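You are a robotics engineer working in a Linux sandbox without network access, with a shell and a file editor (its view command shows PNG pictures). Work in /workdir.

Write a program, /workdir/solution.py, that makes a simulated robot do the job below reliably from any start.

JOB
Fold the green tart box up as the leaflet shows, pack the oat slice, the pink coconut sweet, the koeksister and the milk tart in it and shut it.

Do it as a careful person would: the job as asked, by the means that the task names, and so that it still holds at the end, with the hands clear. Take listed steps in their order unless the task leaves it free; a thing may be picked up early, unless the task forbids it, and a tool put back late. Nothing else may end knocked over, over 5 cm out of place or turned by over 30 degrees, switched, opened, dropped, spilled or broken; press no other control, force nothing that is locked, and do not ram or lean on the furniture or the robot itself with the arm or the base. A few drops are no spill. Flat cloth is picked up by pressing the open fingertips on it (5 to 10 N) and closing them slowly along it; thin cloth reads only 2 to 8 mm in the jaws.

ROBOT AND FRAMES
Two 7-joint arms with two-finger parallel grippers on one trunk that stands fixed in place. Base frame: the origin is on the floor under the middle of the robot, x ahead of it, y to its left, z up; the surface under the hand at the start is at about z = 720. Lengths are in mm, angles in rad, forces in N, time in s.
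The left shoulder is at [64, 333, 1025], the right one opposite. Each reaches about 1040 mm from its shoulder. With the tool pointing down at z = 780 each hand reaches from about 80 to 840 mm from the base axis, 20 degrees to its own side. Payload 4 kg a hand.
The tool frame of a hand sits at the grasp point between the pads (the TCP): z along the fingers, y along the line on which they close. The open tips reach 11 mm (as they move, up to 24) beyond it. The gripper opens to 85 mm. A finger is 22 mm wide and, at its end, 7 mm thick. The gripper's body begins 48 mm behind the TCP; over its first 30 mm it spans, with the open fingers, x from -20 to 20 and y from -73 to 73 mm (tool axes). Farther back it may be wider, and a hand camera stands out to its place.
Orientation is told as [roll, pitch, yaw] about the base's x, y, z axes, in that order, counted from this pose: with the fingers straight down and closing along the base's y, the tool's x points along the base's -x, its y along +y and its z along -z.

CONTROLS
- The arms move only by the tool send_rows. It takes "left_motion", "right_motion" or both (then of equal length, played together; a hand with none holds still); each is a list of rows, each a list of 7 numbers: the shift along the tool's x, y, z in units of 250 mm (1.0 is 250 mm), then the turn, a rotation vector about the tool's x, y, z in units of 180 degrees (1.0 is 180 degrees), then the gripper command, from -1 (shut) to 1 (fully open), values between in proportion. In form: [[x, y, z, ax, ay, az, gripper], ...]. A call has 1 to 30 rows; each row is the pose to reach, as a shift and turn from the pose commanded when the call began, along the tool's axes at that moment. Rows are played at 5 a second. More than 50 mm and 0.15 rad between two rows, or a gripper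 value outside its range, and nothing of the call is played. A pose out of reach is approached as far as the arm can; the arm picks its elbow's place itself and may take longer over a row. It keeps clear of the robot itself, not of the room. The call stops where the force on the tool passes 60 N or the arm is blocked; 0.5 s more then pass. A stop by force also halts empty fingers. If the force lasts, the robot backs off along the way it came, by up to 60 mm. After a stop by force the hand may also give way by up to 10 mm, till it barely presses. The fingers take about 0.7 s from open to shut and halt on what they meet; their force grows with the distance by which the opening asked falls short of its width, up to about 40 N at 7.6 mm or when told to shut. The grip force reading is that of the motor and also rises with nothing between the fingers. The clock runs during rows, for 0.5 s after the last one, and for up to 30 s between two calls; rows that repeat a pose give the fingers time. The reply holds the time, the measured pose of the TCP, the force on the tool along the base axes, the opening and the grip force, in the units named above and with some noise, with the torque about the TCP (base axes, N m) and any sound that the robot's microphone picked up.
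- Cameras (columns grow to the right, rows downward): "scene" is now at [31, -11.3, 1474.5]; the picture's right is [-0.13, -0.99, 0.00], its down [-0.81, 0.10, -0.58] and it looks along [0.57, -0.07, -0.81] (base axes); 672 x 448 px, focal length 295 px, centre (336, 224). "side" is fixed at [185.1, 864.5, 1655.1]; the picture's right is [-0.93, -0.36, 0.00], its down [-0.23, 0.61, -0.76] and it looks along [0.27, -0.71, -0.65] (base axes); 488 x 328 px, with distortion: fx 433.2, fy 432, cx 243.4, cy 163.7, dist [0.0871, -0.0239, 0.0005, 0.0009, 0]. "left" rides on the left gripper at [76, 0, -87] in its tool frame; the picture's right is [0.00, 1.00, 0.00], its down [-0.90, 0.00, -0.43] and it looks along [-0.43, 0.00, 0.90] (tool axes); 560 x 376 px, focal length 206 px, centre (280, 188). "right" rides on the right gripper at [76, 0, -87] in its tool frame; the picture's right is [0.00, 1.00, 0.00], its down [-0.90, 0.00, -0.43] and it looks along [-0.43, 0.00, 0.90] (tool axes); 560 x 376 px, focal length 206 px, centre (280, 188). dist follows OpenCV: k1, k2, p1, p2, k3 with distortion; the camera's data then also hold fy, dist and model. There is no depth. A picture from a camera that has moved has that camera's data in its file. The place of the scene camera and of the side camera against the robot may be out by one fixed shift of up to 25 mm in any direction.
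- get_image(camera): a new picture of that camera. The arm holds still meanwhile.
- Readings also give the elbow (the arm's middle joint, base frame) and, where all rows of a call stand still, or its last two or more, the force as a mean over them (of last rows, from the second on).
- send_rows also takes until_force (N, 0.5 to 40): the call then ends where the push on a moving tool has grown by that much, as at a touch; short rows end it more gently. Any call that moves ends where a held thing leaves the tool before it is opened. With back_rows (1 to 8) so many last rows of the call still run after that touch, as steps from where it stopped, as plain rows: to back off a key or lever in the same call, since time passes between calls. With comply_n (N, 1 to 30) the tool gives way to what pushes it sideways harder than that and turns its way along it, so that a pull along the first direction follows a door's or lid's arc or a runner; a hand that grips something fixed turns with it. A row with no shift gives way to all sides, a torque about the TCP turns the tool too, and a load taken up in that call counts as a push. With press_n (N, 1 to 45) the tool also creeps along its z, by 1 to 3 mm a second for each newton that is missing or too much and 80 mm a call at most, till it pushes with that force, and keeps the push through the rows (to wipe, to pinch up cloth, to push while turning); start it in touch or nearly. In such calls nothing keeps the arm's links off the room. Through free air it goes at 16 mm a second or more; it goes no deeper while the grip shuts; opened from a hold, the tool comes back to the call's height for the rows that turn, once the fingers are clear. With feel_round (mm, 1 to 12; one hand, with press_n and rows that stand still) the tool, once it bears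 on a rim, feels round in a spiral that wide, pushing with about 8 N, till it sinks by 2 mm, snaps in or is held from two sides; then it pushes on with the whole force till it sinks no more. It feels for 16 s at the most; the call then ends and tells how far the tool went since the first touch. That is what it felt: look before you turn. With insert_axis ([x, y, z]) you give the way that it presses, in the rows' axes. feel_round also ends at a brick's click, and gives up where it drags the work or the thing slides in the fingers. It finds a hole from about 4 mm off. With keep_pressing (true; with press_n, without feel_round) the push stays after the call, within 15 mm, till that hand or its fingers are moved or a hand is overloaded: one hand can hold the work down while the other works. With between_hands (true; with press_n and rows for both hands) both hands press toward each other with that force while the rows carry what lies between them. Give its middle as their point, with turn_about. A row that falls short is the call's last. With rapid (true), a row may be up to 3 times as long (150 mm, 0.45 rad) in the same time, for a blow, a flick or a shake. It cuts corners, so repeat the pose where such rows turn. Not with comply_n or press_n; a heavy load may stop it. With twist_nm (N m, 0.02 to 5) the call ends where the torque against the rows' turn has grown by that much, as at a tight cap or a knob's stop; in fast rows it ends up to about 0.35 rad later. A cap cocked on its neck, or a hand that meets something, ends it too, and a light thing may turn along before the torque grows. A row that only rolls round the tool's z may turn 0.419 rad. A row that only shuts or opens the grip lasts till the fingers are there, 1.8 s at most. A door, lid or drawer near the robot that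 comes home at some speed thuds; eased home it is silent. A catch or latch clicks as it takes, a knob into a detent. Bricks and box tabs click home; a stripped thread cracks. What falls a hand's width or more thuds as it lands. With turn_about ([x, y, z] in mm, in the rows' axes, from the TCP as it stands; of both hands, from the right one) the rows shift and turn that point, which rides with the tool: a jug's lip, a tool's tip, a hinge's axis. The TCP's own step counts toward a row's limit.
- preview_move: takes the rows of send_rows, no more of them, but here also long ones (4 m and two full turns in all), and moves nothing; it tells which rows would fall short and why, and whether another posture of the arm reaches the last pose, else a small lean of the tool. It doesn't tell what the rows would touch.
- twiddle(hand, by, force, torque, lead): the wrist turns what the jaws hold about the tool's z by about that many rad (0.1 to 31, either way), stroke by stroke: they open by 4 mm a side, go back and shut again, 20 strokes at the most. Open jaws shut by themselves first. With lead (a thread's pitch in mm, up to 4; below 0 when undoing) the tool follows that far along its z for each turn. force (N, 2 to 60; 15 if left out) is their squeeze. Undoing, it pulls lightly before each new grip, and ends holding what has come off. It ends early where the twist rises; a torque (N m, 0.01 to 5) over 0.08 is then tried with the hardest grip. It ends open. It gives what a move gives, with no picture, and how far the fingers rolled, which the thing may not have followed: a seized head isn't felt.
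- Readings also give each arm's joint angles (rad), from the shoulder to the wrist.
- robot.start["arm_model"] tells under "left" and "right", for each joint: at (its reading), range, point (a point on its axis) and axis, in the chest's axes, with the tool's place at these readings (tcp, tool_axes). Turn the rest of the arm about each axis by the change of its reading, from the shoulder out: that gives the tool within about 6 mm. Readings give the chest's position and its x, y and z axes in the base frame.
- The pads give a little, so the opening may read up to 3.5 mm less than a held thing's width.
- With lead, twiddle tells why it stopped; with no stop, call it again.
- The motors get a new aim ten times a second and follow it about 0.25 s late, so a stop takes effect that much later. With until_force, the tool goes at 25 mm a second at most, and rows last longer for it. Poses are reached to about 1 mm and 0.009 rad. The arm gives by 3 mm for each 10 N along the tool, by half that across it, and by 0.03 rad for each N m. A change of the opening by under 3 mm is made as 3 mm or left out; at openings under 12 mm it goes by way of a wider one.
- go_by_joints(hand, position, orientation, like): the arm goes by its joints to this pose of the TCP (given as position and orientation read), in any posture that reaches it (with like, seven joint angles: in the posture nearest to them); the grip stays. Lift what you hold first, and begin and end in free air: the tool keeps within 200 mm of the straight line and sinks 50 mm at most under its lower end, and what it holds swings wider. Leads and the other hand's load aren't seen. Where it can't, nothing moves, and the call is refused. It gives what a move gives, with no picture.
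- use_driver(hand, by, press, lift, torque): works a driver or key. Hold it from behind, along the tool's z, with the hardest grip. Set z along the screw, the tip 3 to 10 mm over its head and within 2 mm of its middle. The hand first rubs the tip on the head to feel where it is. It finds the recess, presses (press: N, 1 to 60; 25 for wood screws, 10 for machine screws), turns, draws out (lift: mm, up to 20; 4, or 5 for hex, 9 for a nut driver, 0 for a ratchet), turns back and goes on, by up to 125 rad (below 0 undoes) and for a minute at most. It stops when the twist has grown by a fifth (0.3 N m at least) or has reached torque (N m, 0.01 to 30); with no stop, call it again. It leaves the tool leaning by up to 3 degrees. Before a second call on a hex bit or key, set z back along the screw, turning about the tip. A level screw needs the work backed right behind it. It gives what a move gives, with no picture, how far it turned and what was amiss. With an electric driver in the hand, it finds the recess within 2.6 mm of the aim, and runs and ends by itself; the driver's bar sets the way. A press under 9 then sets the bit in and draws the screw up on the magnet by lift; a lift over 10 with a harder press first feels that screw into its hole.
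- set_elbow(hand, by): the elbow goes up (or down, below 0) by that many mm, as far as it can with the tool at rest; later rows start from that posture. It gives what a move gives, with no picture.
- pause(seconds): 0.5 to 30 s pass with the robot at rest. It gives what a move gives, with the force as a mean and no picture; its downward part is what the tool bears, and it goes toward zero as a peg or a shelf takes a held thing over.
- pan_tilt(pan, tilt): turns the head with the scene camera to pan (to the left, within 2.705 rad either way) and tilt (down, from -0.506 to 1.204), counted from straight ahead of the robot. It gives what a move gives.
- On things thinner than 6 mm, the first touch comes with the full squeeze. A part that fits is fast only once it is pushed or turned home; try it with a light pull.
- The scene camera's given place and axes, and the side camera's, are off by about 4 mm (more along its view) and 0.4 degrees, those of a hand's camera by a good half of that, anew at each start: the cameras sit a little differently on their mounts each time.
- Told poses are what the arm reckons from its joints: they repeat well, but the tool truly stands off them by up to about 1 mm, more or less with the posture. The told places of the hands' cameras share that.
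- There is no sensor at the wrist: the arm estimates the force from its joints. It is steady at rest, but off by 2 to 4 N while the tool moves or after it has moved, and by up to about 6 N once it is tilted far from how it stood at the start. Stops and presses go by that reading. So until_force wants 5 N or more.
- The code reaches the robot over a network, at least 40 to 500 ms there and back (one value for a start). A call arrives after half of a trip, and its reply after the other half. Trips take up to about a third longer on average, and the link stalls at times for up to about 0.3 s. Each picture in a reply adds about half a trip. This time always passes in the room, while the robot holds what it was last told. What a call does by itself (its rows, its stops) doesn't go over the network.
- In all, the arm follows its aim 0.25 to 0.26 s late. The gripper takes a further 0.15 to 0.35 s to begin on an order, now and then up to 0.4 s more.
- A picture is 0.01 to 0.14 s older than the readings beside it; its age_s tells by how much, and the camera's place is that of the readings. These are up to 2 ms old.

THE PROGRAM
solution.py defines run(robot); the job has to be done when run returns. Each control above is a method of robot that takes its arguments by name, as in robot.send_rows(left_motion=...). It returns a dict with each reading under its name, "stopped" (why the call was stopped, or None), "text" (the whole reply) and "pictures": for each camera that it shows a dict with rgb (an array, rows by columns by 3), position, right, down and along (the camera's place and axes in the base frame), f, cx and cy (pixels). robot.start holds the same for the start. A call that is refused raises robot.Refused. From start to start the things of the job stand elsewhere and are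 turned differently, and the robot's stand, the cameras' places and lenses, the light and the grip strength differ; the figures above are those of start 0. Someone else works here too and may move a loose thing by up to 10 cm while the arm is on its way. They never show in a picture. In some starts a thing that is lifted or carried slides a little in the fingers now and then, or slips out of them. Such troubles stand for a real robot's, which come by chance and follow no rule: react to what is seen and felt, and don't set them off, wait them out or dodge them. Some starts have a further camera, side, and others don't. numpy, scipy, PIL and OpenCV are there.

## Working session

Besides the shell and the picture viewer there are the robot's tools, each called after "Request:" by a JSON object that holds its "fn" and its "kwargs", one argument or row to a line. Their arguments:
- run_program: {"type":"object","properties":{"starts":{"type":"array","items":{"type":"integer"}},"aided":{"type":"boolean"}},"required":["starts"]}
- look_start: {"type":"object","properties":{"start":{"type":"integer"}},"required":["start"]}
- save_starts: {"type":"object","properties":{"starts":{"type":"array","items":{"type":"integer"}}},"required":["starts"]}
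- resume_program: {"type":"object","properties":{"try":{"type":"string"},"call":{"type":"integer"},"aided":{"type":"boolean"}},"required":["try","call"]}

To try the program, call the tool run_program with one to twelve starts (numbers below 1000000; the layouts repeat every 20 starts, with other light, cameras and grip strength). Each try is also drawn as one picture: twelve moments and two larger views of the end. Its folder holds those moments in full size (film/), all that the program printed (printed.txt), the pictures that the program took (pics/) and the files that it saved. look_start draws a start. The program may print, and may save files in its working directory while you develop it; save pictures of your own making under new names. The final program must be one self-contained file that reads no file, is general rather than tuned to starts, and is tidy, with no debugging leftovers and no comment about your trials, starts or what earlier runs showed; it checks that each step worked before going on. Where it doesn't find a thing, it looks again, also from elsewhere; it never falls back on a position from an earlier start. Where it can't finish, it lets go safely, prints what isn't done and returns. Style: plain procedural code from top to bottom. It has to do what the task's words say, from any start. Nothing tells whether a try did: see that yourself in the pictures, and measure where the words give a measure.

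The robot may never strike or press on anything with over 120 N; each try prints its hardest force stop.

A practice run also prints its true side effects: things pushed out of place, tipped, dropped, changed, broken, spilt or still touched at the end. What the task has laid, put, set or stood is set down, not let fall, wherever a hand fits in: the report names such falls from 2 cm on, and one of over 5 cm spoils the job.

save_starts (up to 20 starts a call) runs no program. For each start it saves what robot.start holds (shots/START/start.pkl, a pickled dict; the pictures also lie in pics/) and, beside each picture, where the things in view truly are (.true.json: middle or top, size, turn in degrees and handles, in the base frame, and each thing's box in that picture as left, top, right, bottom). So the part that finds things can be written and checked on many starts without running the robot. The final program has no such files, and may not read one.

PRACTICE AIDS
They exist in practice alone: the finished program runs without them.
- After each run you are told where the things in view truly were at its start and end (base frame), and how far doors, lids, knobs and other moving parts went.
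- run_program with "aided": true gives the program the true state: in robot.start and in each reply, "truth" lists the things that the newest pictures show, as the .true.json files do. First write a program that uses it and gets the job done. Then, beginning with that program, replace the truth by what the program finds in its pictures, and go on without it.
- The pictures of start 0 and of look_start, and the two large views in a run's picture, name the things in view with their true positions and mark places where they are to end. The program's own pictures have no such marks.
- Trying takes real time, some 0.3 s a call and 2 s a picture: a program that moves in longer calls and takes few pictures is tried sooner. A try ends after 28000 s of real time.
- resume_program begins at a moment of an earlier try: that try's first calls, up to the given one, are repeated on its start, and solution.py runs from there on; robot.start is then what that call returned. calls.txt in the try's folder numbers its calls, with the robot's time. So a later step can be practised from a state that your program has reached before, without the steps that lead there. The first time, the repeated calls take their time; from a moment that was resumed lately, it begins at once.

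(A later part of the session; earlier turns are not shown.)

View /workdir/v/m.png

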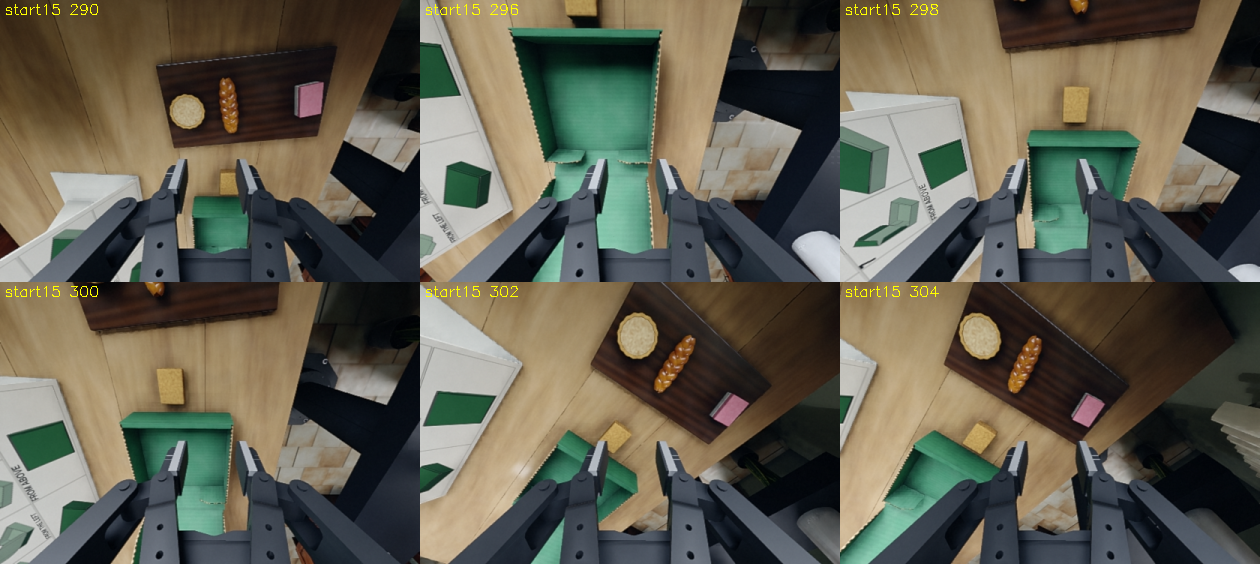

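```bash
cd /workdir && ls && wc -l src/*.py && cat body.py && cat mk.sh
```

```text
__pycache__
body.py
body_a.py
body_drop.py
body_lid.py
body_seat.py
body_wing.py
ed.py
fold.py
fold_027.py
lib.py
mk.sh
mont.py
more.py
old
pics
pl.sh
pm.py
rect.py
runs
shots
solution.py
src
src_061
src_063
src_068
start0
summ.py
t1.py
t2.py
t3.py
t4.py
t5.py
t6.py
t7.py
v
vt.py
   85 src/dev.py
  158 src/lid.py
  163 src/motion.py
  259 src/pack.py
  355 src/stages.py
   64 src/sweets.py
  171 src/vision.py
 1255 total
DROPS = dict(oat=-103, pink=-62, koek=-112, milk=-112)
_go = go
def go(robot, hand, poses, step=40):
    if hand == 'right' and step == 25 and len(poses) == 2 and DROPS:
        name = min(SWEETS, key=lambda s: abs(s.grip - poses[0].gap)).name[:4].strip()
        if name in DROPS:
            a, b = (in_box(p.place)[1] for p in poses)
            mid = between(*poses, (DROPS.pop(name) - a) / (b - a))
            _go(robot, hand, [poses[0], mid] + [mid._replace(gap=mid.gap + 8)] * 4 + [mid, poses[1]], step)
            print('DROPPED', name)
            return
    _go(robot, hand, poses, step)
# usage: sh mk.sh [RUN:MARK ...]  -> solution.py (dev build); embeds those saved states for resumes (picked by robot time)
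cat $(for f in motion vision sweets stages lid pack; do [ -f src/$f.py ] && echo src/$f.py; done) src/dev.py body.py > solution.py
if [ -n "$1" ]; then python3 - "$@" >> solution.py <<'PY'
import sys, pickle, glob, numpy as np
def plain(x):
    if isinstance(x, dict): return {k: plain(v) for k, v in x.items()}
    if isinstance(x, (list, tuple, np.ndarray)): return [plain(v) for v in x]
    return x.item() if isinstance(x, np.generic) else x
states = []
for a in sys.argv[1:]:
    r, m = a.split(':')
    run = sorted(glob.glob(f'runs/{r}'))[-1]
    s = pickle.load(open(f'{run}/mark_{m}.pkl', 'rb')); states.append(plain(s)); print(run, 'call', s['calls'], 't', s['now']['t'], file=sys.stderr)
print('STATES =', repr(states))
PY
fi
python3 -m py_compile solution.py
```

```bash
cd /workdir && cat src/sweets.py && cat src/pack.py
```

```text
# ---------------------------------------------------------------- the sweets and how they are seen

# size; squareness of the outline; heights at which the outline shows, toward the eye and away from it;
# jaw opening that just holds it; its place in the box and the turn of the hand there
Sweet = namedtuple('Sweet', 'name length width squareness heights grip spot yaw')
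SWEETS = (Sweet('oat slice', 60.5, 42, 12, (3, 17), 40.5, (28, -42), 90),
          Sweet('pink coconut sweet', 51, 35, 12, (1, 19), 32.5, (-33, 53), 90),
          Sweet('koeksister', 92, 27, 3, (13, 13), 26.3, (-34, -28), 90),
          Sweet('milk tart', 58, 58, 2, (20, 20), 52.8, (21, 34), 180))
BOARD, FLOOR, TALL = 10, 3, 20      # thickness of the cake board, of the card and of the sweets

Sighting = namedtuple('Sighting', 'score place yaw pitch')      # the place is the underside's middle, in the box frame


def lie(yaw, pitch):
    """A sweet's axes: along it, across it and up from its underside."""
    return turn(UP, yaw) @ turn(V, pitch)


def sweet_scores(picture, sweet, places, axes, margin):
    """For each place: the share of the sweet's outline that shows as an edge with the right colour inside."""
    def tones(points):
        return sample(picture['tone'], project(picture, in_room(points)))

    angles = np.radians(np.arange(5, 360, 10))
    unit = np.c_[np.cos(angles), np.sin(angles), 0 * angles]
    unit /= np.linalg.norm(unit, sweet.squareness, 1, True)
    half = vec(sweet.length, sweet.width, 1) / 2
    normals = np.sign(unit) * np.abs(unit) ** (sweet.squareness - 1) / half @ axes.T
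    normals /= np.linalg.norm(normals, 2, 1, True)
    rim = places[:, None] + unit * half @ axes.T
    facing = np.sum((in_box(picture['position']) - rim) * normals, 2, keepdims=True) > 0
    rim += np.where(facing, *sweet.heights) * axes[:, 2]
    inner, outer = tones(rim - margin * normals), tones(rim + margin * normals)
    contrast = np.tanh(np.linalg.norm(inner - outer, 2, 2) / 0.6) * (inner[..., 0] > 0) * (outer[..., 0] > 0)
    red, green, blue = cv2.split(tones(places[:, None] + (0.6 * unit[::3] * half + sweet.heights[1] * UP) @ axes.T))
    tinted = blue > green - 0.02 if 'pink' in sweet.name else (blue < green - 0.05) | (green > np.log(255))
    return np.mean(contrast, 1) * np.mean(tinted & (red > green - 0.03), 1)


def match_sweet(pictures, sweet, centre, radius, pitch=0):
    """The best fit of the sweet within the radius of a point and at its height, found from coarse to fine."""
    best, yaws = Sighting(0.0, centre, 90.0, pitch), range(0, 180, 12)
    for spacing, margin, spin in ((4, 4, 6), (1.5, 2.5, 2), (0.5, 1.5, 0)):
        steps = np.arange(-radius, radius + 0.1, spacing)
        places = best.place + vec(*((u, v, 0) for u in steps for v in steps))
        best = best._replace(score=0.0)
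        for yaw in yaws if sweet.length > sweet.width or pitch else [90]:
            scores = np.mean([sweet_scores(picture, sweet, places, lie(yaw, pitch), margin) for picture in pictures], 0)
            if scores.max() > best.score:
                best = Sighting(scores.max(), places[scores.argmax()], yaw, pitch)
        radius, yaws = 1.5 * spacing, best.yaw + spin * np.linspace(-1.5, 1.5, 7)
    return best


def sight(pictures, sweet, centre, radius, stances, least=0.7):
    """The sweet near a point, in one of these stances (height, pitch); None unless it fits well, and best of all four."""
    best = max((match_sweet(pictures, sweet, vec(*centre[:2], height), radius, pitch) for height, pitch in stances),
               key=lambda sighting: sighting.score - 0.03 * bool(sighting.pitch))
    rivals = [match_sweet(pictures, other, best.place, 12).score for other in SWEETS if other != sweet]
    seen('  fit', sweet, best, max(rivals))
    return best if best.score > max(least, *rivals) else None


# ---------------------------------------------------------------- packing

NUDGE = 3.1         # the smallest change of the opening that the jaws follow
GRASP = 1           # height of the finger ends over a sweet's underside
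WALLS = (91.5, 93)  # from the floor's middle to the middle of the walls


def find_sweet(robot, sweet):
    """Search before the box, in it and farther round, each from two places. Gives the sighting and its neighbours."""
    flat = [(BOARD, 0), (0, 0)]
    piled = [(FLOOR + rise, 0) for rise in (0, TALL / 2, TALL - 1)]
    leaning = [(1.5 + sweet.length / 2 * abs(sin(pitch)), pitch) for pitch in range(-66, 67, 12)]
    for u, v, yaw, stances in ((0, -300, 90, flat), (0, 20, 90, piled + leaning), (0, -130, 90, flat + leaning),
                               (0, -270, 130, flat + leaning), (-120, -280, 90, flat), (120, -280, 90, flat)):
        pictures = []
        for aside in (-55, 55):
            travel(robot, 'right', at(vec(u, v, 170) + aside * tool(yaw)[:, 1], tool(yaw), aim['right'].gap))
            pictures.append(look(robot, 'right'))
        found = sight(pictures, sweet, (u, v), 140, stances)
        if found:
            levels = piled[:1] if within_walls(found) else flat
            others = {other: sight(pictures, other, found.place, 90, levels) for other in SWEETS if other != sweet}
            return found, {other: sighting for other, sighting in others.items() if sighting}
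    raise Trouble(f'the {sweet.name} is not to be seen')


def within_walls(found):
    return np.all(np.abs(found.place[:2]) < WALLS)


def over_sweet(found, shift, height, gap):
    """The pose with the finger ends that high over the sweet's underside, shifted along and across it."""
    axes = lie(found.yaw, np.clip(found.pitch, -35, 35)) @ DOWNWARD
    middle = found.place + lie(found.yaw, found.pitch) @ (shift + TALL / 2 * UP)
    return at(middle + (TALL / 2 - height) * axes[:, 2], axes, gap)


def room_for(pose, neighbours):
    """The least distance from the open fingers to the walls of the box and to the neighbouring sweets."""
    back, x, y, side = np.meshgrid(np.arange(0, 73, 6), np.linspace(-1, 1, 7), np.linspace(0, 1, 6), (-1, 1))
    fingers = np.stack([x * (11 + back / 8), side * (pose.gap / 2 + y * np.interp(back, (18, 51), (8, 31))),
                        reach(pose.gap) - back], -1)
    points = in_box(pose.place + fingers.reshape(-1, 3) @ pose.axes.T)
    room = np.maximum(np.abs(np.max(np.abs(points[:, :2]) - WALLS, 1)) - 5, points[:, 2] - 54).min()
    for other, sighting in neighbours.items():
        local = (points - sighting.place - TALL / 2 * UP) @ lie(sighting.yaw, 0)
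        room = min(room, np.max(np.abs(local) - vec(other.length, other.width, TALL) / 2, 1).min())
    return room


def free_grasp(sweet, found, neighbours):
    """The turn and the shift of the hand that keep its open fingers best clear of the sweet and of all else."""
    def merit(grasp):
        turned, (along, across, _) = grasp
        room = room_for(over_sweet(*grasp, GRASP, sweet.grip + 6 * NUDGE), neighbours)
        return min(5, room, 8 - abs(across)) - 0.1 * abs(along) - 0.01 * abs(turned.yaw - found.yaw)

    round_ = sweet.length == sweet.width
    yaws = range(30, 181, 15) if round_ and not found.pitch else [found.yaw]
    best = max(((found._replace(yaw=yaw), vec(along, across, 0)) for yaw in yaws
                for along in ((0, -5, 5) if round_ else (0, -6, 6, -12, 12)) for across in (0, -2, 2, -4, 4, -6, 6)),
               key=merit)
    st(f'grasp {best[0].yaw:.0f} {best[1]} {merit(best):.1f}', ())
    if merit(best) < -4:
        raise Trouble(f'there is no room for the fingers beside the {sweet.name}')
    return best


def pick_sweet(robot, sweet, found, shift, grip):
    """Close in on the sweet, look again and shut the jaws on it gently. Tells whether it got that far."""
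    opening = sweet.grip + 6 * NUDGE
    travel(robot, 'right', over_sweet(found, shift, 60, opening), 80)
    go(robot, 'right', [over_sweet(found, shift, 32, opening)], 10)
    if not within_walls(found):
        near = sight([look(robot, 'right')], sweet, found.place, 8, [(found.place[2], found.pitch)])
        if not near or np.linalg.norm(near.place - found.place) > 6:
            return False
        if sweet.length > sweet.width and abs(sin(near.yaw - found.yaw)) > 0.2:
            return False
        found = found._replace(place=near.place)
    go(robot, 'right', [over_sweet(found, shift, 30, opening)])
    short = feel_way(robot, 'right', over_sweet(found, shift, GRASP, opening), 2)
    st(f'down {short:.1f}')
    if short > 9:
        return False
    height = GRASP + short
    go(robot, 'right', [over_sweet(found, shift * (1, max(k - 2, 0) / 4, 0), height, grip + k * NUDGE)
                        for k in (5, 4, 3, 2, 1, 0) for _ in range(4)])
    st('grip')
    go(robot, 'right', [over_sweet(found, shift * U, height + 15, grip)], 5)
    return True


def in_jaws(robot, sweet):
    """Where the sweet shows between the fingers, if it does."""
    pose = aim['right']
    ends = in_box(pose.place) - reach(pose.gap) * UP
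    stances = [(ends[2] - GRASP - slide, pitch) for slide in (0, 6, 12) for pitch in (0, -20, 20)]
    return sight([look(robot, 'right')], sweet, ends, 16, stances, 0.62)


def set_down(robot, sweet, spot):
    """Lower the jaws to the floor of the box, or till the sweet bears on something, and open them there."""
    def hand(height, opening=0):
        return at(spot + height * UP, tool(sweet.yaw), aim['right'].gap + opening)

    go(robot, 'right', [hand(62)], 8)
    for _ in range(3):
        short = feel_way(robot, 'right', hand(FLOOR + GRASP), 3)
        if short < 9 or not in_jaws(robot, sweet):
            break
    st(f'set {short:.1f}')
    go(robot, 'right', [hand(FLOOR + GRASP + short, 3 * NUDGE)] * 6)
    go(robot, 'right', [above(aim['right'], 80)], 15)


def carry_sweet(robot, sweet):
    """Bring the sweet from wherever it lies to its place in the box, and again if it slips on the way."""
    grip = sweet.grip
    for _ in range(5):
        found, neighbours = find_sweet(robot, sweet)
        if not found.pitch and np.linalg.norm(found.place - (*sweet.spot, FLOOR)) < 10:
            return
        found, shift = free_grasp(sweet, found, neighbours)
        if not pick_sweet(robot, sweet, found, shift, grip):
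            continue
        clear = 68 + 0.5 * max(abs(found.pitch) - 30, 0)
        spot = vec(*sweet.spot, 0) + shift[0] * lie(sweet.yaw, 0)[:, 0]
        go(robot, 'right', [above(aim['right'], clear), at(spot + clear * UP, tool(sweet.yaw), grip)], 25)
        if in_jaws(robot, sweet):
            set_down(robot, sweet, spot)
        else:
            grip = max(grip - 0.7, sweet.grip - 1.4)
        if sight([look(robot, 'right')], sweet, sweet.spot, 6, [(FLOOR, 0)]):
            return
    raise Trouble(f'the {sweet.name} is not in its place')


def pack_sweet(robot, sweet):
    park(robot, 'right')
    look_at_lid(robot)
    try:
        carry_sweet(robot, sweet)
    except Trouble:
        if aim['right'].gap <= sweet.grip:      # it may still be in the jaws, which must not open high up
            travel(robot, 'right', at((*sweet.spot, 68), tool(sweet.yaw), aim['right'].gap), 68)
            set_down(robot, sweet, vec(*sweet.spot, 0))
        raise


# ---------------------------------------------------------------- leaflet step 8: shutting the lid

def front_tip(v, height, lean):
    """The pose of the shut right fingers with their inner edge at this point of the box's middle plane."""
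    return at((0, v, height), tool(90, lean, -V), 0, x=-11)


def lower_lid(robot):
    """Stand the back wall up and push the lid over till its wings are between the sides."""
    back, lid = box['back'], box['lid']
    slope = back + lid - 35
    travel(robot, 'right', front_tip(-115, 35, 30), 100)
    go(robot, 'right', [front_tip(-98.5, 35, 30)], 4)
    go(robot, 'left', [behind_lid(back, lid, 290, 70, off=30), behind_lid(back, lid, 170, slope, off=50),
                       behind_lid(back, lid, 40, slope, off=14)], 25)
    st('behind')
    go(robot, 'left', [behind_lid(back + (90 - back) * k, lid, 40, slope + (55 - slope) * k)
                       for k in np.linspace(0, 1, 8)], 4)
    st('upright')
    go(robot, 'left', [behind_lid(93, 25, 44, 58), behind_lid(93, 35, 47, 60)], 3)
    st('35')
    go(robot, 'left', [behind_lid(93, 45, 50, 62), behind_lid(93, 58, 52, 66)], 2)
    st('58')
    if np.linalg.norm(measured('left').place - aim['left'].place) > 6:
        go(robot, 'left', [behind_lid(93, 30, 44, 58), behind_lid(45, 20, 40, 30)], 6)
        raise Trouble('the wings do not go in between the sides')


def tuck_flap(robot):
    """Hold the lid low, with one finger on it and one behind the back wall, and steer the flap in."""
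    go(robot, 'left', [behind_lid(93, 58, 52, 66, gap) for gap in range(10, 70, 10)]
       + [behind_lid(92, 66, 52, 62, 60)] + [behind_lid(91, 72, 52, 60, gap) for gap in (60, 56, 52, 52, 52)], 2)
    st('backed')
    go(robot, 'right', [front_tip(-125, 45, 30), front_tip(-135, 95, 20), front_tip(-105, 94, 15)], 8)
    go(robot, 'right', [front_tip(-90, 90, 12), front_tip(-76, 84, 10)], 2)
    st('tucked')
    move(robot, 2, right=[front_tip(-79, 59, 10)], left=[behind_lid(91, 81, 52, 60, 50)])
    st('entered')
    go(robot, 'right', [front_tip(-100, 62, 10), front_tip(-105, 105, 10), front_tip(-55, 105, 0)], 6)
    st('caught')
    go(robot, 'right', [front_tip(-55, 75, 0), front_tip(-58, 55, 0)], 3)
    wait(robot, 10)
    st('down')
    move(robot, 10, right=[front_tip(-58, 62, 0), front_tip(-90, 130, 10)],
         left=[behind_lid(91, 81, 52, 60, 65), behind_lid(91, 30, 90, 70, 65, 50)])


def shut_lid(robot):
    park(robot, 'right')
    look_at_lid(robot, 60)
    lower_lid(robot)
    mark('lowered')
    tuck_flap(robot)
    for hand in HANDS:
        park(robot, hand)
    wait(robot, 5)
    box.update(back=88, lid=92)
    inspect(robot, {'back': range(46, 95, 7), 'lid': range(50, 98, 7), 'flap': (20, 88)})
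    if box['back'] < 78 or box['back'] + box['lid'] < 171:
        box['flap'] = 65
        raise Trouble('the lid does not stay shut')


# ---------------------------------------------------------------- the job

def let_go(robot):
    """Take the load off, open the jaws, and draw both hands back and away."""
    for hand in HANDS:
        with suppress(Trouble, robot.Refused):
            go(robot, hand, [measured(hand)], 8)
            set_gap(robot, hand, min(aim[hand].gap + 14, 85))
            go(robot, hand, [shifted(aim[hand], -70 * aim[hand].axes[:, 2])._replace(gap=85)], 8)
        with suppress(Trouble, robot.Refused):
            note(robot.set_elbow(hand=hand, by=200))
            park(robot, hand)


def attempt(robot, step, arguments):
    """Do a step, up to three times. Tells whether it worked."""
    for _ in range(3):
        try:
            step(robot, *arguments)
            return True
        except (Trouble, robot.Refused) as trouble:
            print(f'Setback: {trouble}.')
            st('at trouble')
            let_go(robot)
    return False


def run(robot):
    steps = [('find the flat box', survey),
             *((f'fold up the {SIDES[su]} side', fold_side, su) for su in (1, -1)),
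             *((f'fold in the {ENDS[sv]} ears', fold_ears, sv) for sv in (1, -1)),
             ('roll and lock the front wall', fold_front),
             ('fold the back wall, the wings and the flap', fold_lid),
             *((f'pack the {sweet.name}', pack_sweet, sweet) for sweet in SWEETS),
             ('shut the lid', shut_lid)]
    note(robot.start)
    for hand in HANDS:
        aim[hand] = Pose(None, None, min(now[hand + '_gripper_width'], 85))
        aim[hand] = measured(hand)
    for k, (_, step, *arguments) in enumerate(steps):
        if not attempt(robot, step, arguments):
            print('Not done:', '; '.join(name for name, *_ in steps[k:]) + '.')
            return
    print('The box is folded, packed and shut.')
```

```bash
cd /workdir && cat src/motion.py && cat src/vision.py && cat src/dev.py
```

```text
import re
from collections import defaultdict, namedtuple
from contextlib import suppress

import cv2
import numpy as np
from scipy.optimize import least_squares
from scipy.spatial.transform import Rotation

HANDS = ('left', 'right')
SHOULDER = {'left': np.array([64.0, 333.0]), 'right': np.array([64.0, -333.0])}
DOWNWARD = np.diag([-1.0, 1.0, -1.0])      # tool axes with the fingers straight down
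U, V, UP = np.eye(3)

Pose = namedtuple('Pose', 'place axes gap')

now = {}        # the newest readings
aim = {}        # the pose last commanded to each hand
heard = []      # the sounds picked up so far
box = defaultdict(float, z=720.0)       # its place, its crease angles and the cameras' mounting errors
home = {}       # where the box lay at first


class Trouble(Exception):
    """A step did not go as planned."""


def vec(*numbers):
    return np.array(numbers, float)


def sin(degrees):
    return np.sin(np.radians(degrees))


def cos(degrees):
    return np.cos(np.radians(degrees))


def turn(axis, degrees):
    return Rotation.from_rotvec(axis / np.linalg.norm(axis) * np.radians(degrees)).as_matrix()


def tool(yaw, lean=0, toward=U):
    """Tool axes: pointing down, turned by yaw, then the wrist leaned toward a direction."""
    return turn(np.cross(UP, toward), lean) @ turn(UP, yaw) @ DOWNWARD


def yaw_of(axes):
    """The tool's yaw, within the range that the wrists can turn through."""
    return (np.degrees(np.arctan2(-axes[0, 1] - axes[1, 0], axes[1, 1] - axes[0, 0])) + 30) % 360 - 30


def reach(gap):
    """How far the finger ends stand beyond the TCP at this opening."""
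    return 24 - 57.5 * (1 - np.sqrt(1 - ((gap / 2 - 5.6) / 57.5) ** 2))


def in_room(points):
    """Points of the box frame in the base frame. From the floor's middle, U runs along the front wall and V backward."""
    return vec(box['x'], box['y'], box['z']) + points @ turn(UP, box['yaw']).T


def in_box(points):
    return (points - vec(box['x'], box['y'], box['z'])) @ turn(UP, box['yaw'])


def at(point, axes, gap, x=0, y=0):
    """The pose that puts the finger ends, offset by x and y, on a point of the box frame."""
    return Pose(in_room(point - axes @ vec(x, y, reach(gap))), turn(UP, box['yaw']) @ axes, gap)


def measured(hand):
    axes = Rotation.from_euler('xyz', now[hand + '_orientation']).as_matrix() @ DOWNWARD
    return Pose(vec(*now[hand + '_position']), axes, aim[hand].gap)


def shifted(pose, by):
    return pose._replace(place=pose.place + by)


def note(reply):
    now.update(reply)
    for sounds in re.findall(r'heard: (.*)', reply['text']):
        heard.extend(sounds.split(', '))
    return reply


def between(a, b, share):
    spin = Rotation.from_matrix(a.axes.T @ b.axes).as_rotvec()
    return Pose(a.place + (b.place - a.place) * share,
                a.axes @ Rotation.from_rotvec(spin * share).as_matrix(),
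                a.gap + (b.gap - a.gap) * share)


def bridge(start, goal, step):
    """Even steps that take the hands together from their start poses to their goals."""
    count = 1
    for hand in HANDS:
        spin = Rotation.from_matrix(start[hand].axes.T @ goal[hand].axes).magnitude()
        way = np.linalg.norm(goal[hand].place - start[hand].place)
        count = max(count, int(np.ceil(max(way / step, spin / 0.14))))
    return [{hand: between(start[hand], goal[hand], (k + 1) / count) for hand in HANDS} for k in range(count)]


def row_for(start, pose):
    spin = Rotation.from_matrix(start.axes.T @ pose.axes).as_rotvec()
    numbers = [*start.axes.T @ (pose.place - start.place) / 250, *spin / np.pi, np.clip(pose.gap / 42.5 - 1, -1, 1)]
    return [float(number) for number in numbers]


def move(robot, step=40, **paths):
    """Take one hand or both through their lists of poses, at most step mm a row."""
    rows, last = [], dict(aim)
    for k in range(max(map(len, paths.values()))):
        goal = {hand: paths[hand][k] if k < len(paths.get(hand, ())) else last[hand] for hand in HANDS}
        rows += bridge(last, goal, step)
        last = goal
    moving, setbacks = list(paths), 0
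    while rows:
        batch = rows[:30]
        reply = note(robot.send_rows(**{hand + '_motion': [row_for(aim[hand], row[hand]) for row in batch]
                                        for hand in moving}))
        stop = reply['stopped']
        short = re.search(r'(left|right) hand out of reach.*?row (\d+).*?short by ([\d.]+) mm', reply['text'])
        if not stop and not short:
            aim.update(batch[-1])
            rows = rows[30:]
            continue
        row = re.search(r'row (\d+)', reply['text'])
        done = min(int(row[1]), len(batch)) if row else len(batch)
        aim.update(batch[done - 1])
        for hand in HANDS if stop else [short[1]]:
            aim[hand] = measured(hand)
        setbacks += 1
        harmless = 'left the tool' in stop if stop else float(short[3]) < 12
        if not harmless or setbacks > 12:
            raise Trouble(stop or 'a pose is out of reach')
        rows = rows[done - 1 if stop else done:]
        if rows:
            rows[:1] = bridge(aim, rows[0], 25)
        moving = HANDS


def go(robot, hand, poses, step=40):
    move(robot, step, **{hand: poses})


def feel_way(robot, hand, goal, step):
    """Go straight to the goal, unless the hand meets something or loses what it holds. Gives the way left."""
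    rows = [row_for(aim[hand], row[hand]) for row in bridge(aim, aim | {hand: goal}, step)]
    stopped = note(robot.send_rows(**{hand + '_motion': rows}, until_force=6))['stopped']
    aim[hand] = measured(hand) if stopped else goal
    return np.linalg.norm(aim[hand].place - goal.place)


def set_gap(robot, hand, gap):
    go(robot, hand, [aim[hand]._replace(gap=gap)] * 5)
    return now[hand + '_gripper_width']


def wait(robot, seconds):
    note(robot.pause(seconds=seconds))


# ---------------------------------------------------------------- the box and how it is seen

def strip(v0, half0, v1, half1):
    return [(-half0, v0), (half0, v0), (half1, v1), (-half1, v1)]


def blank_panels():
    """For each panel: its parent, a point of its crease, the way it runs from there, and its flat outline."""
    panels = {'floor': (None, (0, 0), V, strip(-96.5, 91.5, 96.5, 91.5)),
              'front': ('floor', (0, -96.5), -V, strip(-96.5, 94, -147.5, 94)),
              'ridge': ('front', (0, -147.5), -V, strip(-147.5, 90.5, -154.5, 90.5)),
              'inner': ('ridge', (0, -154.5), -V, strip(-154.5, 89.5, -203, 86.5)),
              'back': ('floor', (0, 96.5), V, strip(96.5, 92, 148, 92)),
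              'lid': ('back', (0, 148), V, strip(148, 87.5, 331, 87.5)),
              'flap': ('lid', (0, 331), V, strip(331, 83, 374, 71))}
    for su, side in SIDES.items():
        panels[side + ' side'] = ('floor', (su * 91.5, 0), su * U,
                                  vec((91.5, -93), (143, -93), (143, 93), (91.5, 93)) * (su, 1))
        panels[side + ' wing'] = ('lid', (su * 87, 0), su * U,
                                  vec((87, 154.5), (96, 157), (107, 163), (119, 178), (130, 198), (130, 307),
                                      (87, 324)) * (su, 1))
        for sv, end in ENDS.items():
            panels[f'{side} {end} ear'] = (side + ' side', (0, sv * 93), sv * V,
                                           vec((95, 93), (141, 93), (141, 133), (131, 152), (95, 152)) * (su, sv))
    return panels


SIDES = {-1: 'near', 1: 'far'}
ENDS = {-1: 'front', 1: 'back'}
PANELS = blank_panels()


def panel_frames(model):
    """For each panel, the turn and the shift that take its points from the flat blank into the room."""
    frames = {None: (turn(UP, model['yaw']), vec(model['x'], model['y'], model['z'] + 1.5))}
    for name, (parent, crease, way, _) in PANELS.items():
        axes, origin = frames[parent]
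        fold, crease = turn(np.cross(way, UP), model[name]), vec(*crease, 0)
        frames[name] = (axes @ fold, origin + axes @ (crease - fold @ crease))
    return frames


def mount_names(camera):
    return [f'{camera} camera {k}' for k in range(6)]


def lens(picture, model):
    """The camera's place and axes, corrected for its mounting error."""
    error = vec(*(model[name] for name in mount_names(picture['camera'])))
    axes = vec(picture['right'], picture['down'], picture['along'])
    return picture['position'] + error[:3] @ axes, Rotation.from_rotvec(np.radians(error[3:])).as_matrix() @ axes


def project(picture, points, model=box):
    eye, axes = lens(picture, model)
    rays = (points - eye) @ axes.T
    return rays[..., :2] / np.maximum(rays[..., 2:], 1) * picture['f'] + (picture['cx'] - 0.5, picture['cy'] - 0.5)


def sample(image, pixels):
    """The image's values at a grid of pixels; 0 beyond its rim."""
    return cv2.remap(image, np.float32(pixels), None, cv2.INTER_LINEAR)


def prepare(picture, camera):
    """Add maps of how green each pixel is, and of what is card (1), wood (-1) or neither (0)."""
    rgb = cv2.GaussianBlur(np.float32(picture['rgb']), (0, 0), 0.7)
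    red, green, blue = cv2.split(rgb)
    hue = (green - red) / (green + red + 20)
    card = (hue > 0.06) & (green > blue)
    wood = (hue < 0.0) & (red - blue > 0.12 * red + 4)
    return dict(picture, camera=camera, tone=np.log(rgb + 12), green=green - red, card=np.float32(card) - wood)


def look(robot, camera):
    return prepare(note(robot.get_image(camera=camera))['pictures'][camera], camera)


def faces(picture, model):
    """Each panel's face toward the camera, on the flat blank and in the picture, and all of them as a mask."""
    frames, eye = panel_frames(model), lens(picture, model)[0]
    mask = np.zeros(picture['card'].shape, np.uint8)
    found = []
    for name, (*_, outline) in PANELS.items():
        axes, origin = frames[name]
        flat = np.c_[outline, np.full(len(outline), 1.5 * np.sign((eye - origin) @ axes[:, 2]))]
        pixels = project(picture, flat @ axes.T + origin, model)
        cv2.fillPoly(mask, [np.int32(np.clip(pixels, -4000, 4000) * 8)], 1, shift=3)
        found.append((name, flat, pixels))
    return found, mask


def overlap(picture, model):
    """How well the model's shape covers card and spares wood, in pixels."""
    return float(np.sum(picture['card'] * faces(picture, model)[1]))


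def edge_marks(picture, model, radius):
    """Points on the model's silhouette, each with its outward normal and the nearest card edge in the picture."""
    found, mask = faces(picture, model)
    frames = panel_frames(model)
    names, points, pixels, normals = [], [], [], []
    for name, flat, corners in found:
        winding = np.sign(cv2.contourArea(np.float32(corners), True))
        for k in range(len(flat)):
            run = corners[k] - corners[k - 1]
            length = np.linalg.norm(run)
            shares = np.linspace(0, 1, int(min(length, 400) / 4) + 2)[1:-1, None]
            names += [name] * len(shares)
            points.append(flat[k - 1] + shares * (flat[k] - flat[k - 1]))
            pixels.append(project(picture, points[-1] @ frames[name][0].T + frames[name][1], model))
            normals.append(np.tile(winding * vec(run[1], -run[0]) / max(length, 1e-6), (len(shares), 1)))
    points, pixels, normals = np.vstack(points), np.vstack(pixels), np.vstack(normals)
    offsets = np.arange(-radius - 2.5, radius + 2.6, 0.5)
    lines = pixels[:, None] + offsets[:, None] * normals[:, None]
    green, card = sample(picture['green'], lines), sample(picture['card'], lines)
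    drop = (green[:, 3:-7] - green[:, 7:-3]) * (card[:, :-10] > 0.5) * (card[:, 10:] < -0.5)
    weights = np.maximum(drop - 0.7 * drop.max(1, keepdims=True), 0)
    weights *= np.abs(offsets[5:-5] - offsets[5:-5][drop.argmax(1), None]) <= 1.5
    outer = sample(1 - mask, (pixels + 2.5 * normals)[:, None])[:, 0] > 0
    keep = outer & (drop.max(1) > 4)
    offset = weights[keep] @ offsets[5:-5] / weights[keep].sum(1)
    return np.array(names)[keep], points[keep], normals[keep], pixels[keep] + offset[:, None] * normals[keep]


def fit(pictures, spreads, radii=(10, 4, 2.5)):
    """Adjust the named values of the box to the card's edges; gives the number of edge points that agree."""
    names = list(spreads)
    spread, before = vec(*spreads.values()), vec(*(box[name] for name in names))

    def misses(values):
        model = box.copy()
        model.update(zip(names, values))
        frames = panel_frames(model)
        parts = []
        for picture, (panels, points, normals, edges) in zip(pictures, marks):
            placed = np.empty_like(points)
            for name in set(panels):
                placed[panels == name] = points[panels == name] @ frames[name][0].T + frames[name][1]
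            parts.append(np.sum((project(picture, placed, model) - edges) * normals, 1))
        return np.r_[radius / 3 * np.arctan(np.concatenate(parts) / (radius / 3)), (values - before) / spread]

    for radius in radii:
        marks = [edge_marks(picture, box, radius) for picture in pictures]
        result = least_squares(misses, vec(*(box[name] for name in names)), x_scale=spread, max_nfev=12)
        box.update(zip(names, result.x))
    return int(np.sum(np.abs(result.fun[:-len(names)]) < 0.7))


def plan_grid(x0, x1, y0, y1, z, pitch):
    """Points of a level plane: x runs down the rows, y along the columns."""
    x, y = np.meshgrid(np.arange(x0, x1, pitch), np.arange(y0, y1, pitch), indexing='ij')
    return np.dstack([x, y, np.full(x.shape, float(z))])


def match_blank(picture):
    """The place and turn at which the flat blank best fits the picture, and the share of it that is seen there."""
    pitch, half = 4, 100
    grid = plan_grid(350 - pitch * half, 850 + pitch * half, -450 - pitch * half, 450 + pitch * half, box['z'], pitch)
    card = sample(picture['card'], project(picture, grid))
    best = (0.0, 0.0, 0.0, 0.0)
    for yaw in range(-180, 180, 4):
        shape = np.zeros((2 * half + 1,) * 2, np.float32)
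        for *_, outline in PANELS.values():
            cv2.fillPoly(shape, [np.int32((outline @ turn(UP, yaw)[:2, :2].T / pitch + half)[:, ::-1] * 8)], 1, shift=3)
        scores = cv2.matchTemplate(card, shape, cv2.TM_CCORR) / shape.sum()
        row, column = np.unravel_index(scores.argmax(), scores.shape)
        best = max(best, (scores.max(), *grid[row + half, column + half, :2], yaw))
    return best


# ---------------------------------------------------------------- dev only
import pickle
np.set_printoptions(suppress=True, precision=1, linewidth=200)
KEYS = []
_note = note
CALLS = [0]
def note(reply):
    CALLS[0] += 1
    if CALLS[0] > 1500: raise SystemExit('watchdog')
    ex = [l for l in reply['text'].split('\n') if not l.startswith(('t:', 'left_', 'right_', 'chest', 'head', 'left joints', 'right joints')) and 'as much as was asked' not in l and 'so far' not in l and not l.endswith('can: row 1')]
    if 'pictures' in reply and reply['pictures']: ex = []
    if ex: print(f"  ! #{CALLS[0]}", ' / '.join(ex).replace('; the commanded pose is now the measured one', '').replace('out of reach, approached as far as the arm can', 'OOR')[:160])
    if reply.get('right_elbow', (0, 0))[1] < -385: print('  ELBOW', CALLS[0], reply['right_elbow'])
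    return _note(reply)
def truth(name):
    for o in now.get('truth', []):
        if o['name'] == name: return o
ABBR = {'near side': 'ls', 'far side': 'rs', 'near front ear': 'lfe', 'near back ear': 'lbe', 'far front ear': 'rfe', 'far back ear': 'rbe', 'front': 'fw', 'ridge': 'wt', 'inner': 'iw', 'back': 'bw', 'lid': 'l', 'near wing': 'llw', 'far wing': 'rlw', 'flap': 'lf'}
def tangles():
    return {''.join(w[0] for w in o['name'].split()[3:]): o['now'] for o in now.get('truth', []) if 'now' in o and 'tart box' in o['name']}
def ang(keys=None):
    return ' '.join(f'{k}={v:.0f}' for k, v in sorted(tangles().items()) if (k in keys if keys else abs(v) > 1.5))
QUIET = [False]
def st(tag='', hands=HANDS):
    if QUIET[0]: return
    s = tag
    for h in hands:
        m = measured(h); t = turn(UP, -box['yaw']) @ (m.place + m.axes[:, 2]*reach(m.gap) - vec(box['x'], box['y'], box['z']))
        if t[2] > 170 and abs(m.gap - 85) < 1: continue
        s += f" | {h[0]} " + ','.join(f'{x:.0f}' for x in t) + ' F' + ','.join(f'{x:.0f}' for x in now[h+'_contact_force']) + (f" w{now[h+'_gripper_width']}" if now[h+'_gripper_width'] > 0.5 else '')
    o = truth('green tart box')
    print(f"#{CALLS[0]}", s, ang(KEYS), f"B{o['centre'][0]:.0f},{o['centre'][1]:.0f},{o['yaw']:.0f}" if o else '')
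def look(robot, camera):
    rep = note(robot.get_image(camera=camera)); pic = rep['pictures'][camera]
    pickle.dump(dict(pic, truth=rep.get('truth'), box=dict(box)), open(f'p{CALLS[0]:03d}_{camera}.pkl', 'wb'))
    return prepare(pic, camera)
def snap(robot, cam, name):
    pic = look(robot, cam); cv2.imwrite(name + '.png', pic['rgb'][:, :, ::-1]); return pic
def report(names=()):
    o = truth('green tart box'); t = tangles()
    print(f"#{CALLS[0]} seen n{AGREE[0]} {box['x']:.1f},{box['y']:.1f},{box['yaw']:.1f}", f"({o['centre'][0]:.0f},{o['centre'][1]:.0f},{o['yaw']:.0f})" if o else '', *(f"{ABBR[n]} {box[n]:.0f}({t.get(ABBR[n], float('nan')):.0f})" for n in names))
_inspect = inspect
def inspect(robot, creases={}):
    r = _inspect(robot, creases)
    if creases or not QUIET[0]: report(creases)
    return r
def seen(tag, sweet, s, rival):
    o = truth(sweet.name)
    if s.score < 0.45 and not o: return
    print(f'#{CALLS[0]} {tag} {sweet.name[:4]} {s.score:.2f}/{rival:.2f} {s.place} y{s.yaw:.0f} p{s.pitch}', f"true {in_box(vec(*o['centre'])) - (0, 0, o['size'][2] / 2)} t{o['tilt']}" if o else '')
def mark(name, step=None):
    pickle.dump(dict(**({'step': step} if step else {}), calls=CALLS[0], aim={h: tuple(aim[h]) for h in HANDS}, box=dict(box), home=dict(home), heard=list(heard), now={k: v for k, v in now.items() if k not in ('pictures', 'truth')}), open(f'mark_{name}.pkl', 'wb'))
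    print(f'== {name} #{CALLS[0]} t{now["t"]:.0f}')
def restore(robot, state):
    now.update(state['now']); now.update(robot.start); CALLS[0] = state['calls']; box.update(state['box']); home.update(state.get('home', dict(x=600, y=-29, yaw=0))); heard[:] = state['heard']
    for h in HANDS: aim[h] = Pose(np.array(state['aim'][h][0]), np.array(state['aim'][h][1]), state['aim'][h][2])
def pick_state(robot):
    return min(STATES, key=lambda s: abs(s['now']['t'] - robot.start['t']))
import io, sys
LOG = io.StringIO(); SHOW = ('TROUBLE', 'SUM', 'Setback', 'Not done', 'The ')
_run, _attempt, _fit, STEP = run, attempt, fit, [0]
def fit(*a, **k):
    n = _fit(*a, **k); AGREE[0] = n; return n
AGREE = [0]
def attempt(robot, step, arguments):
    STEP[0] += 1
    if STEP[0] == 1:
        CALLS[0] = 0
        if 'STATES' in globals(): state = pick_state(robot); restore(robot, state); FIRST[0] = state.get('step', globals().get('FROM'))
    if STEP[0] <= FIRST[0] or STEP[0] > globals().get('LAST', 99): return True
    KEYS[:] = {'fold_front': 'fw wt iw ls rs', 'fold_lid': 'bw l llw rlw lf', 'shut_lid': 'bw l llw rlw lf ls rs'}.get(step.__name__, 'none').split()
    r = _attempt(robot, step, arguments); mark(f's{STEP[0]}', STEP[0]); return r
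FIRST = [0]
def run(robot):
    OUT = sys.stdout; sys.stdout = LOG
    try:
        if 'body' in globals(): restore(robot, pick_state(robot)); body(robot)
        else: _run(robot)
    except Trouble as e:
        print('TROUBLE', e); st('at trouble')
    finally:
        sys.stdout = OUT; open('log.txt', 'w').write(LOG.getvalue())
        print(*[l[:150] for l in LOG.getvalue().split('\n') if any(k in l[:10] for k in SHOW) or 'body' in globals()][:60], sep='\n')
```

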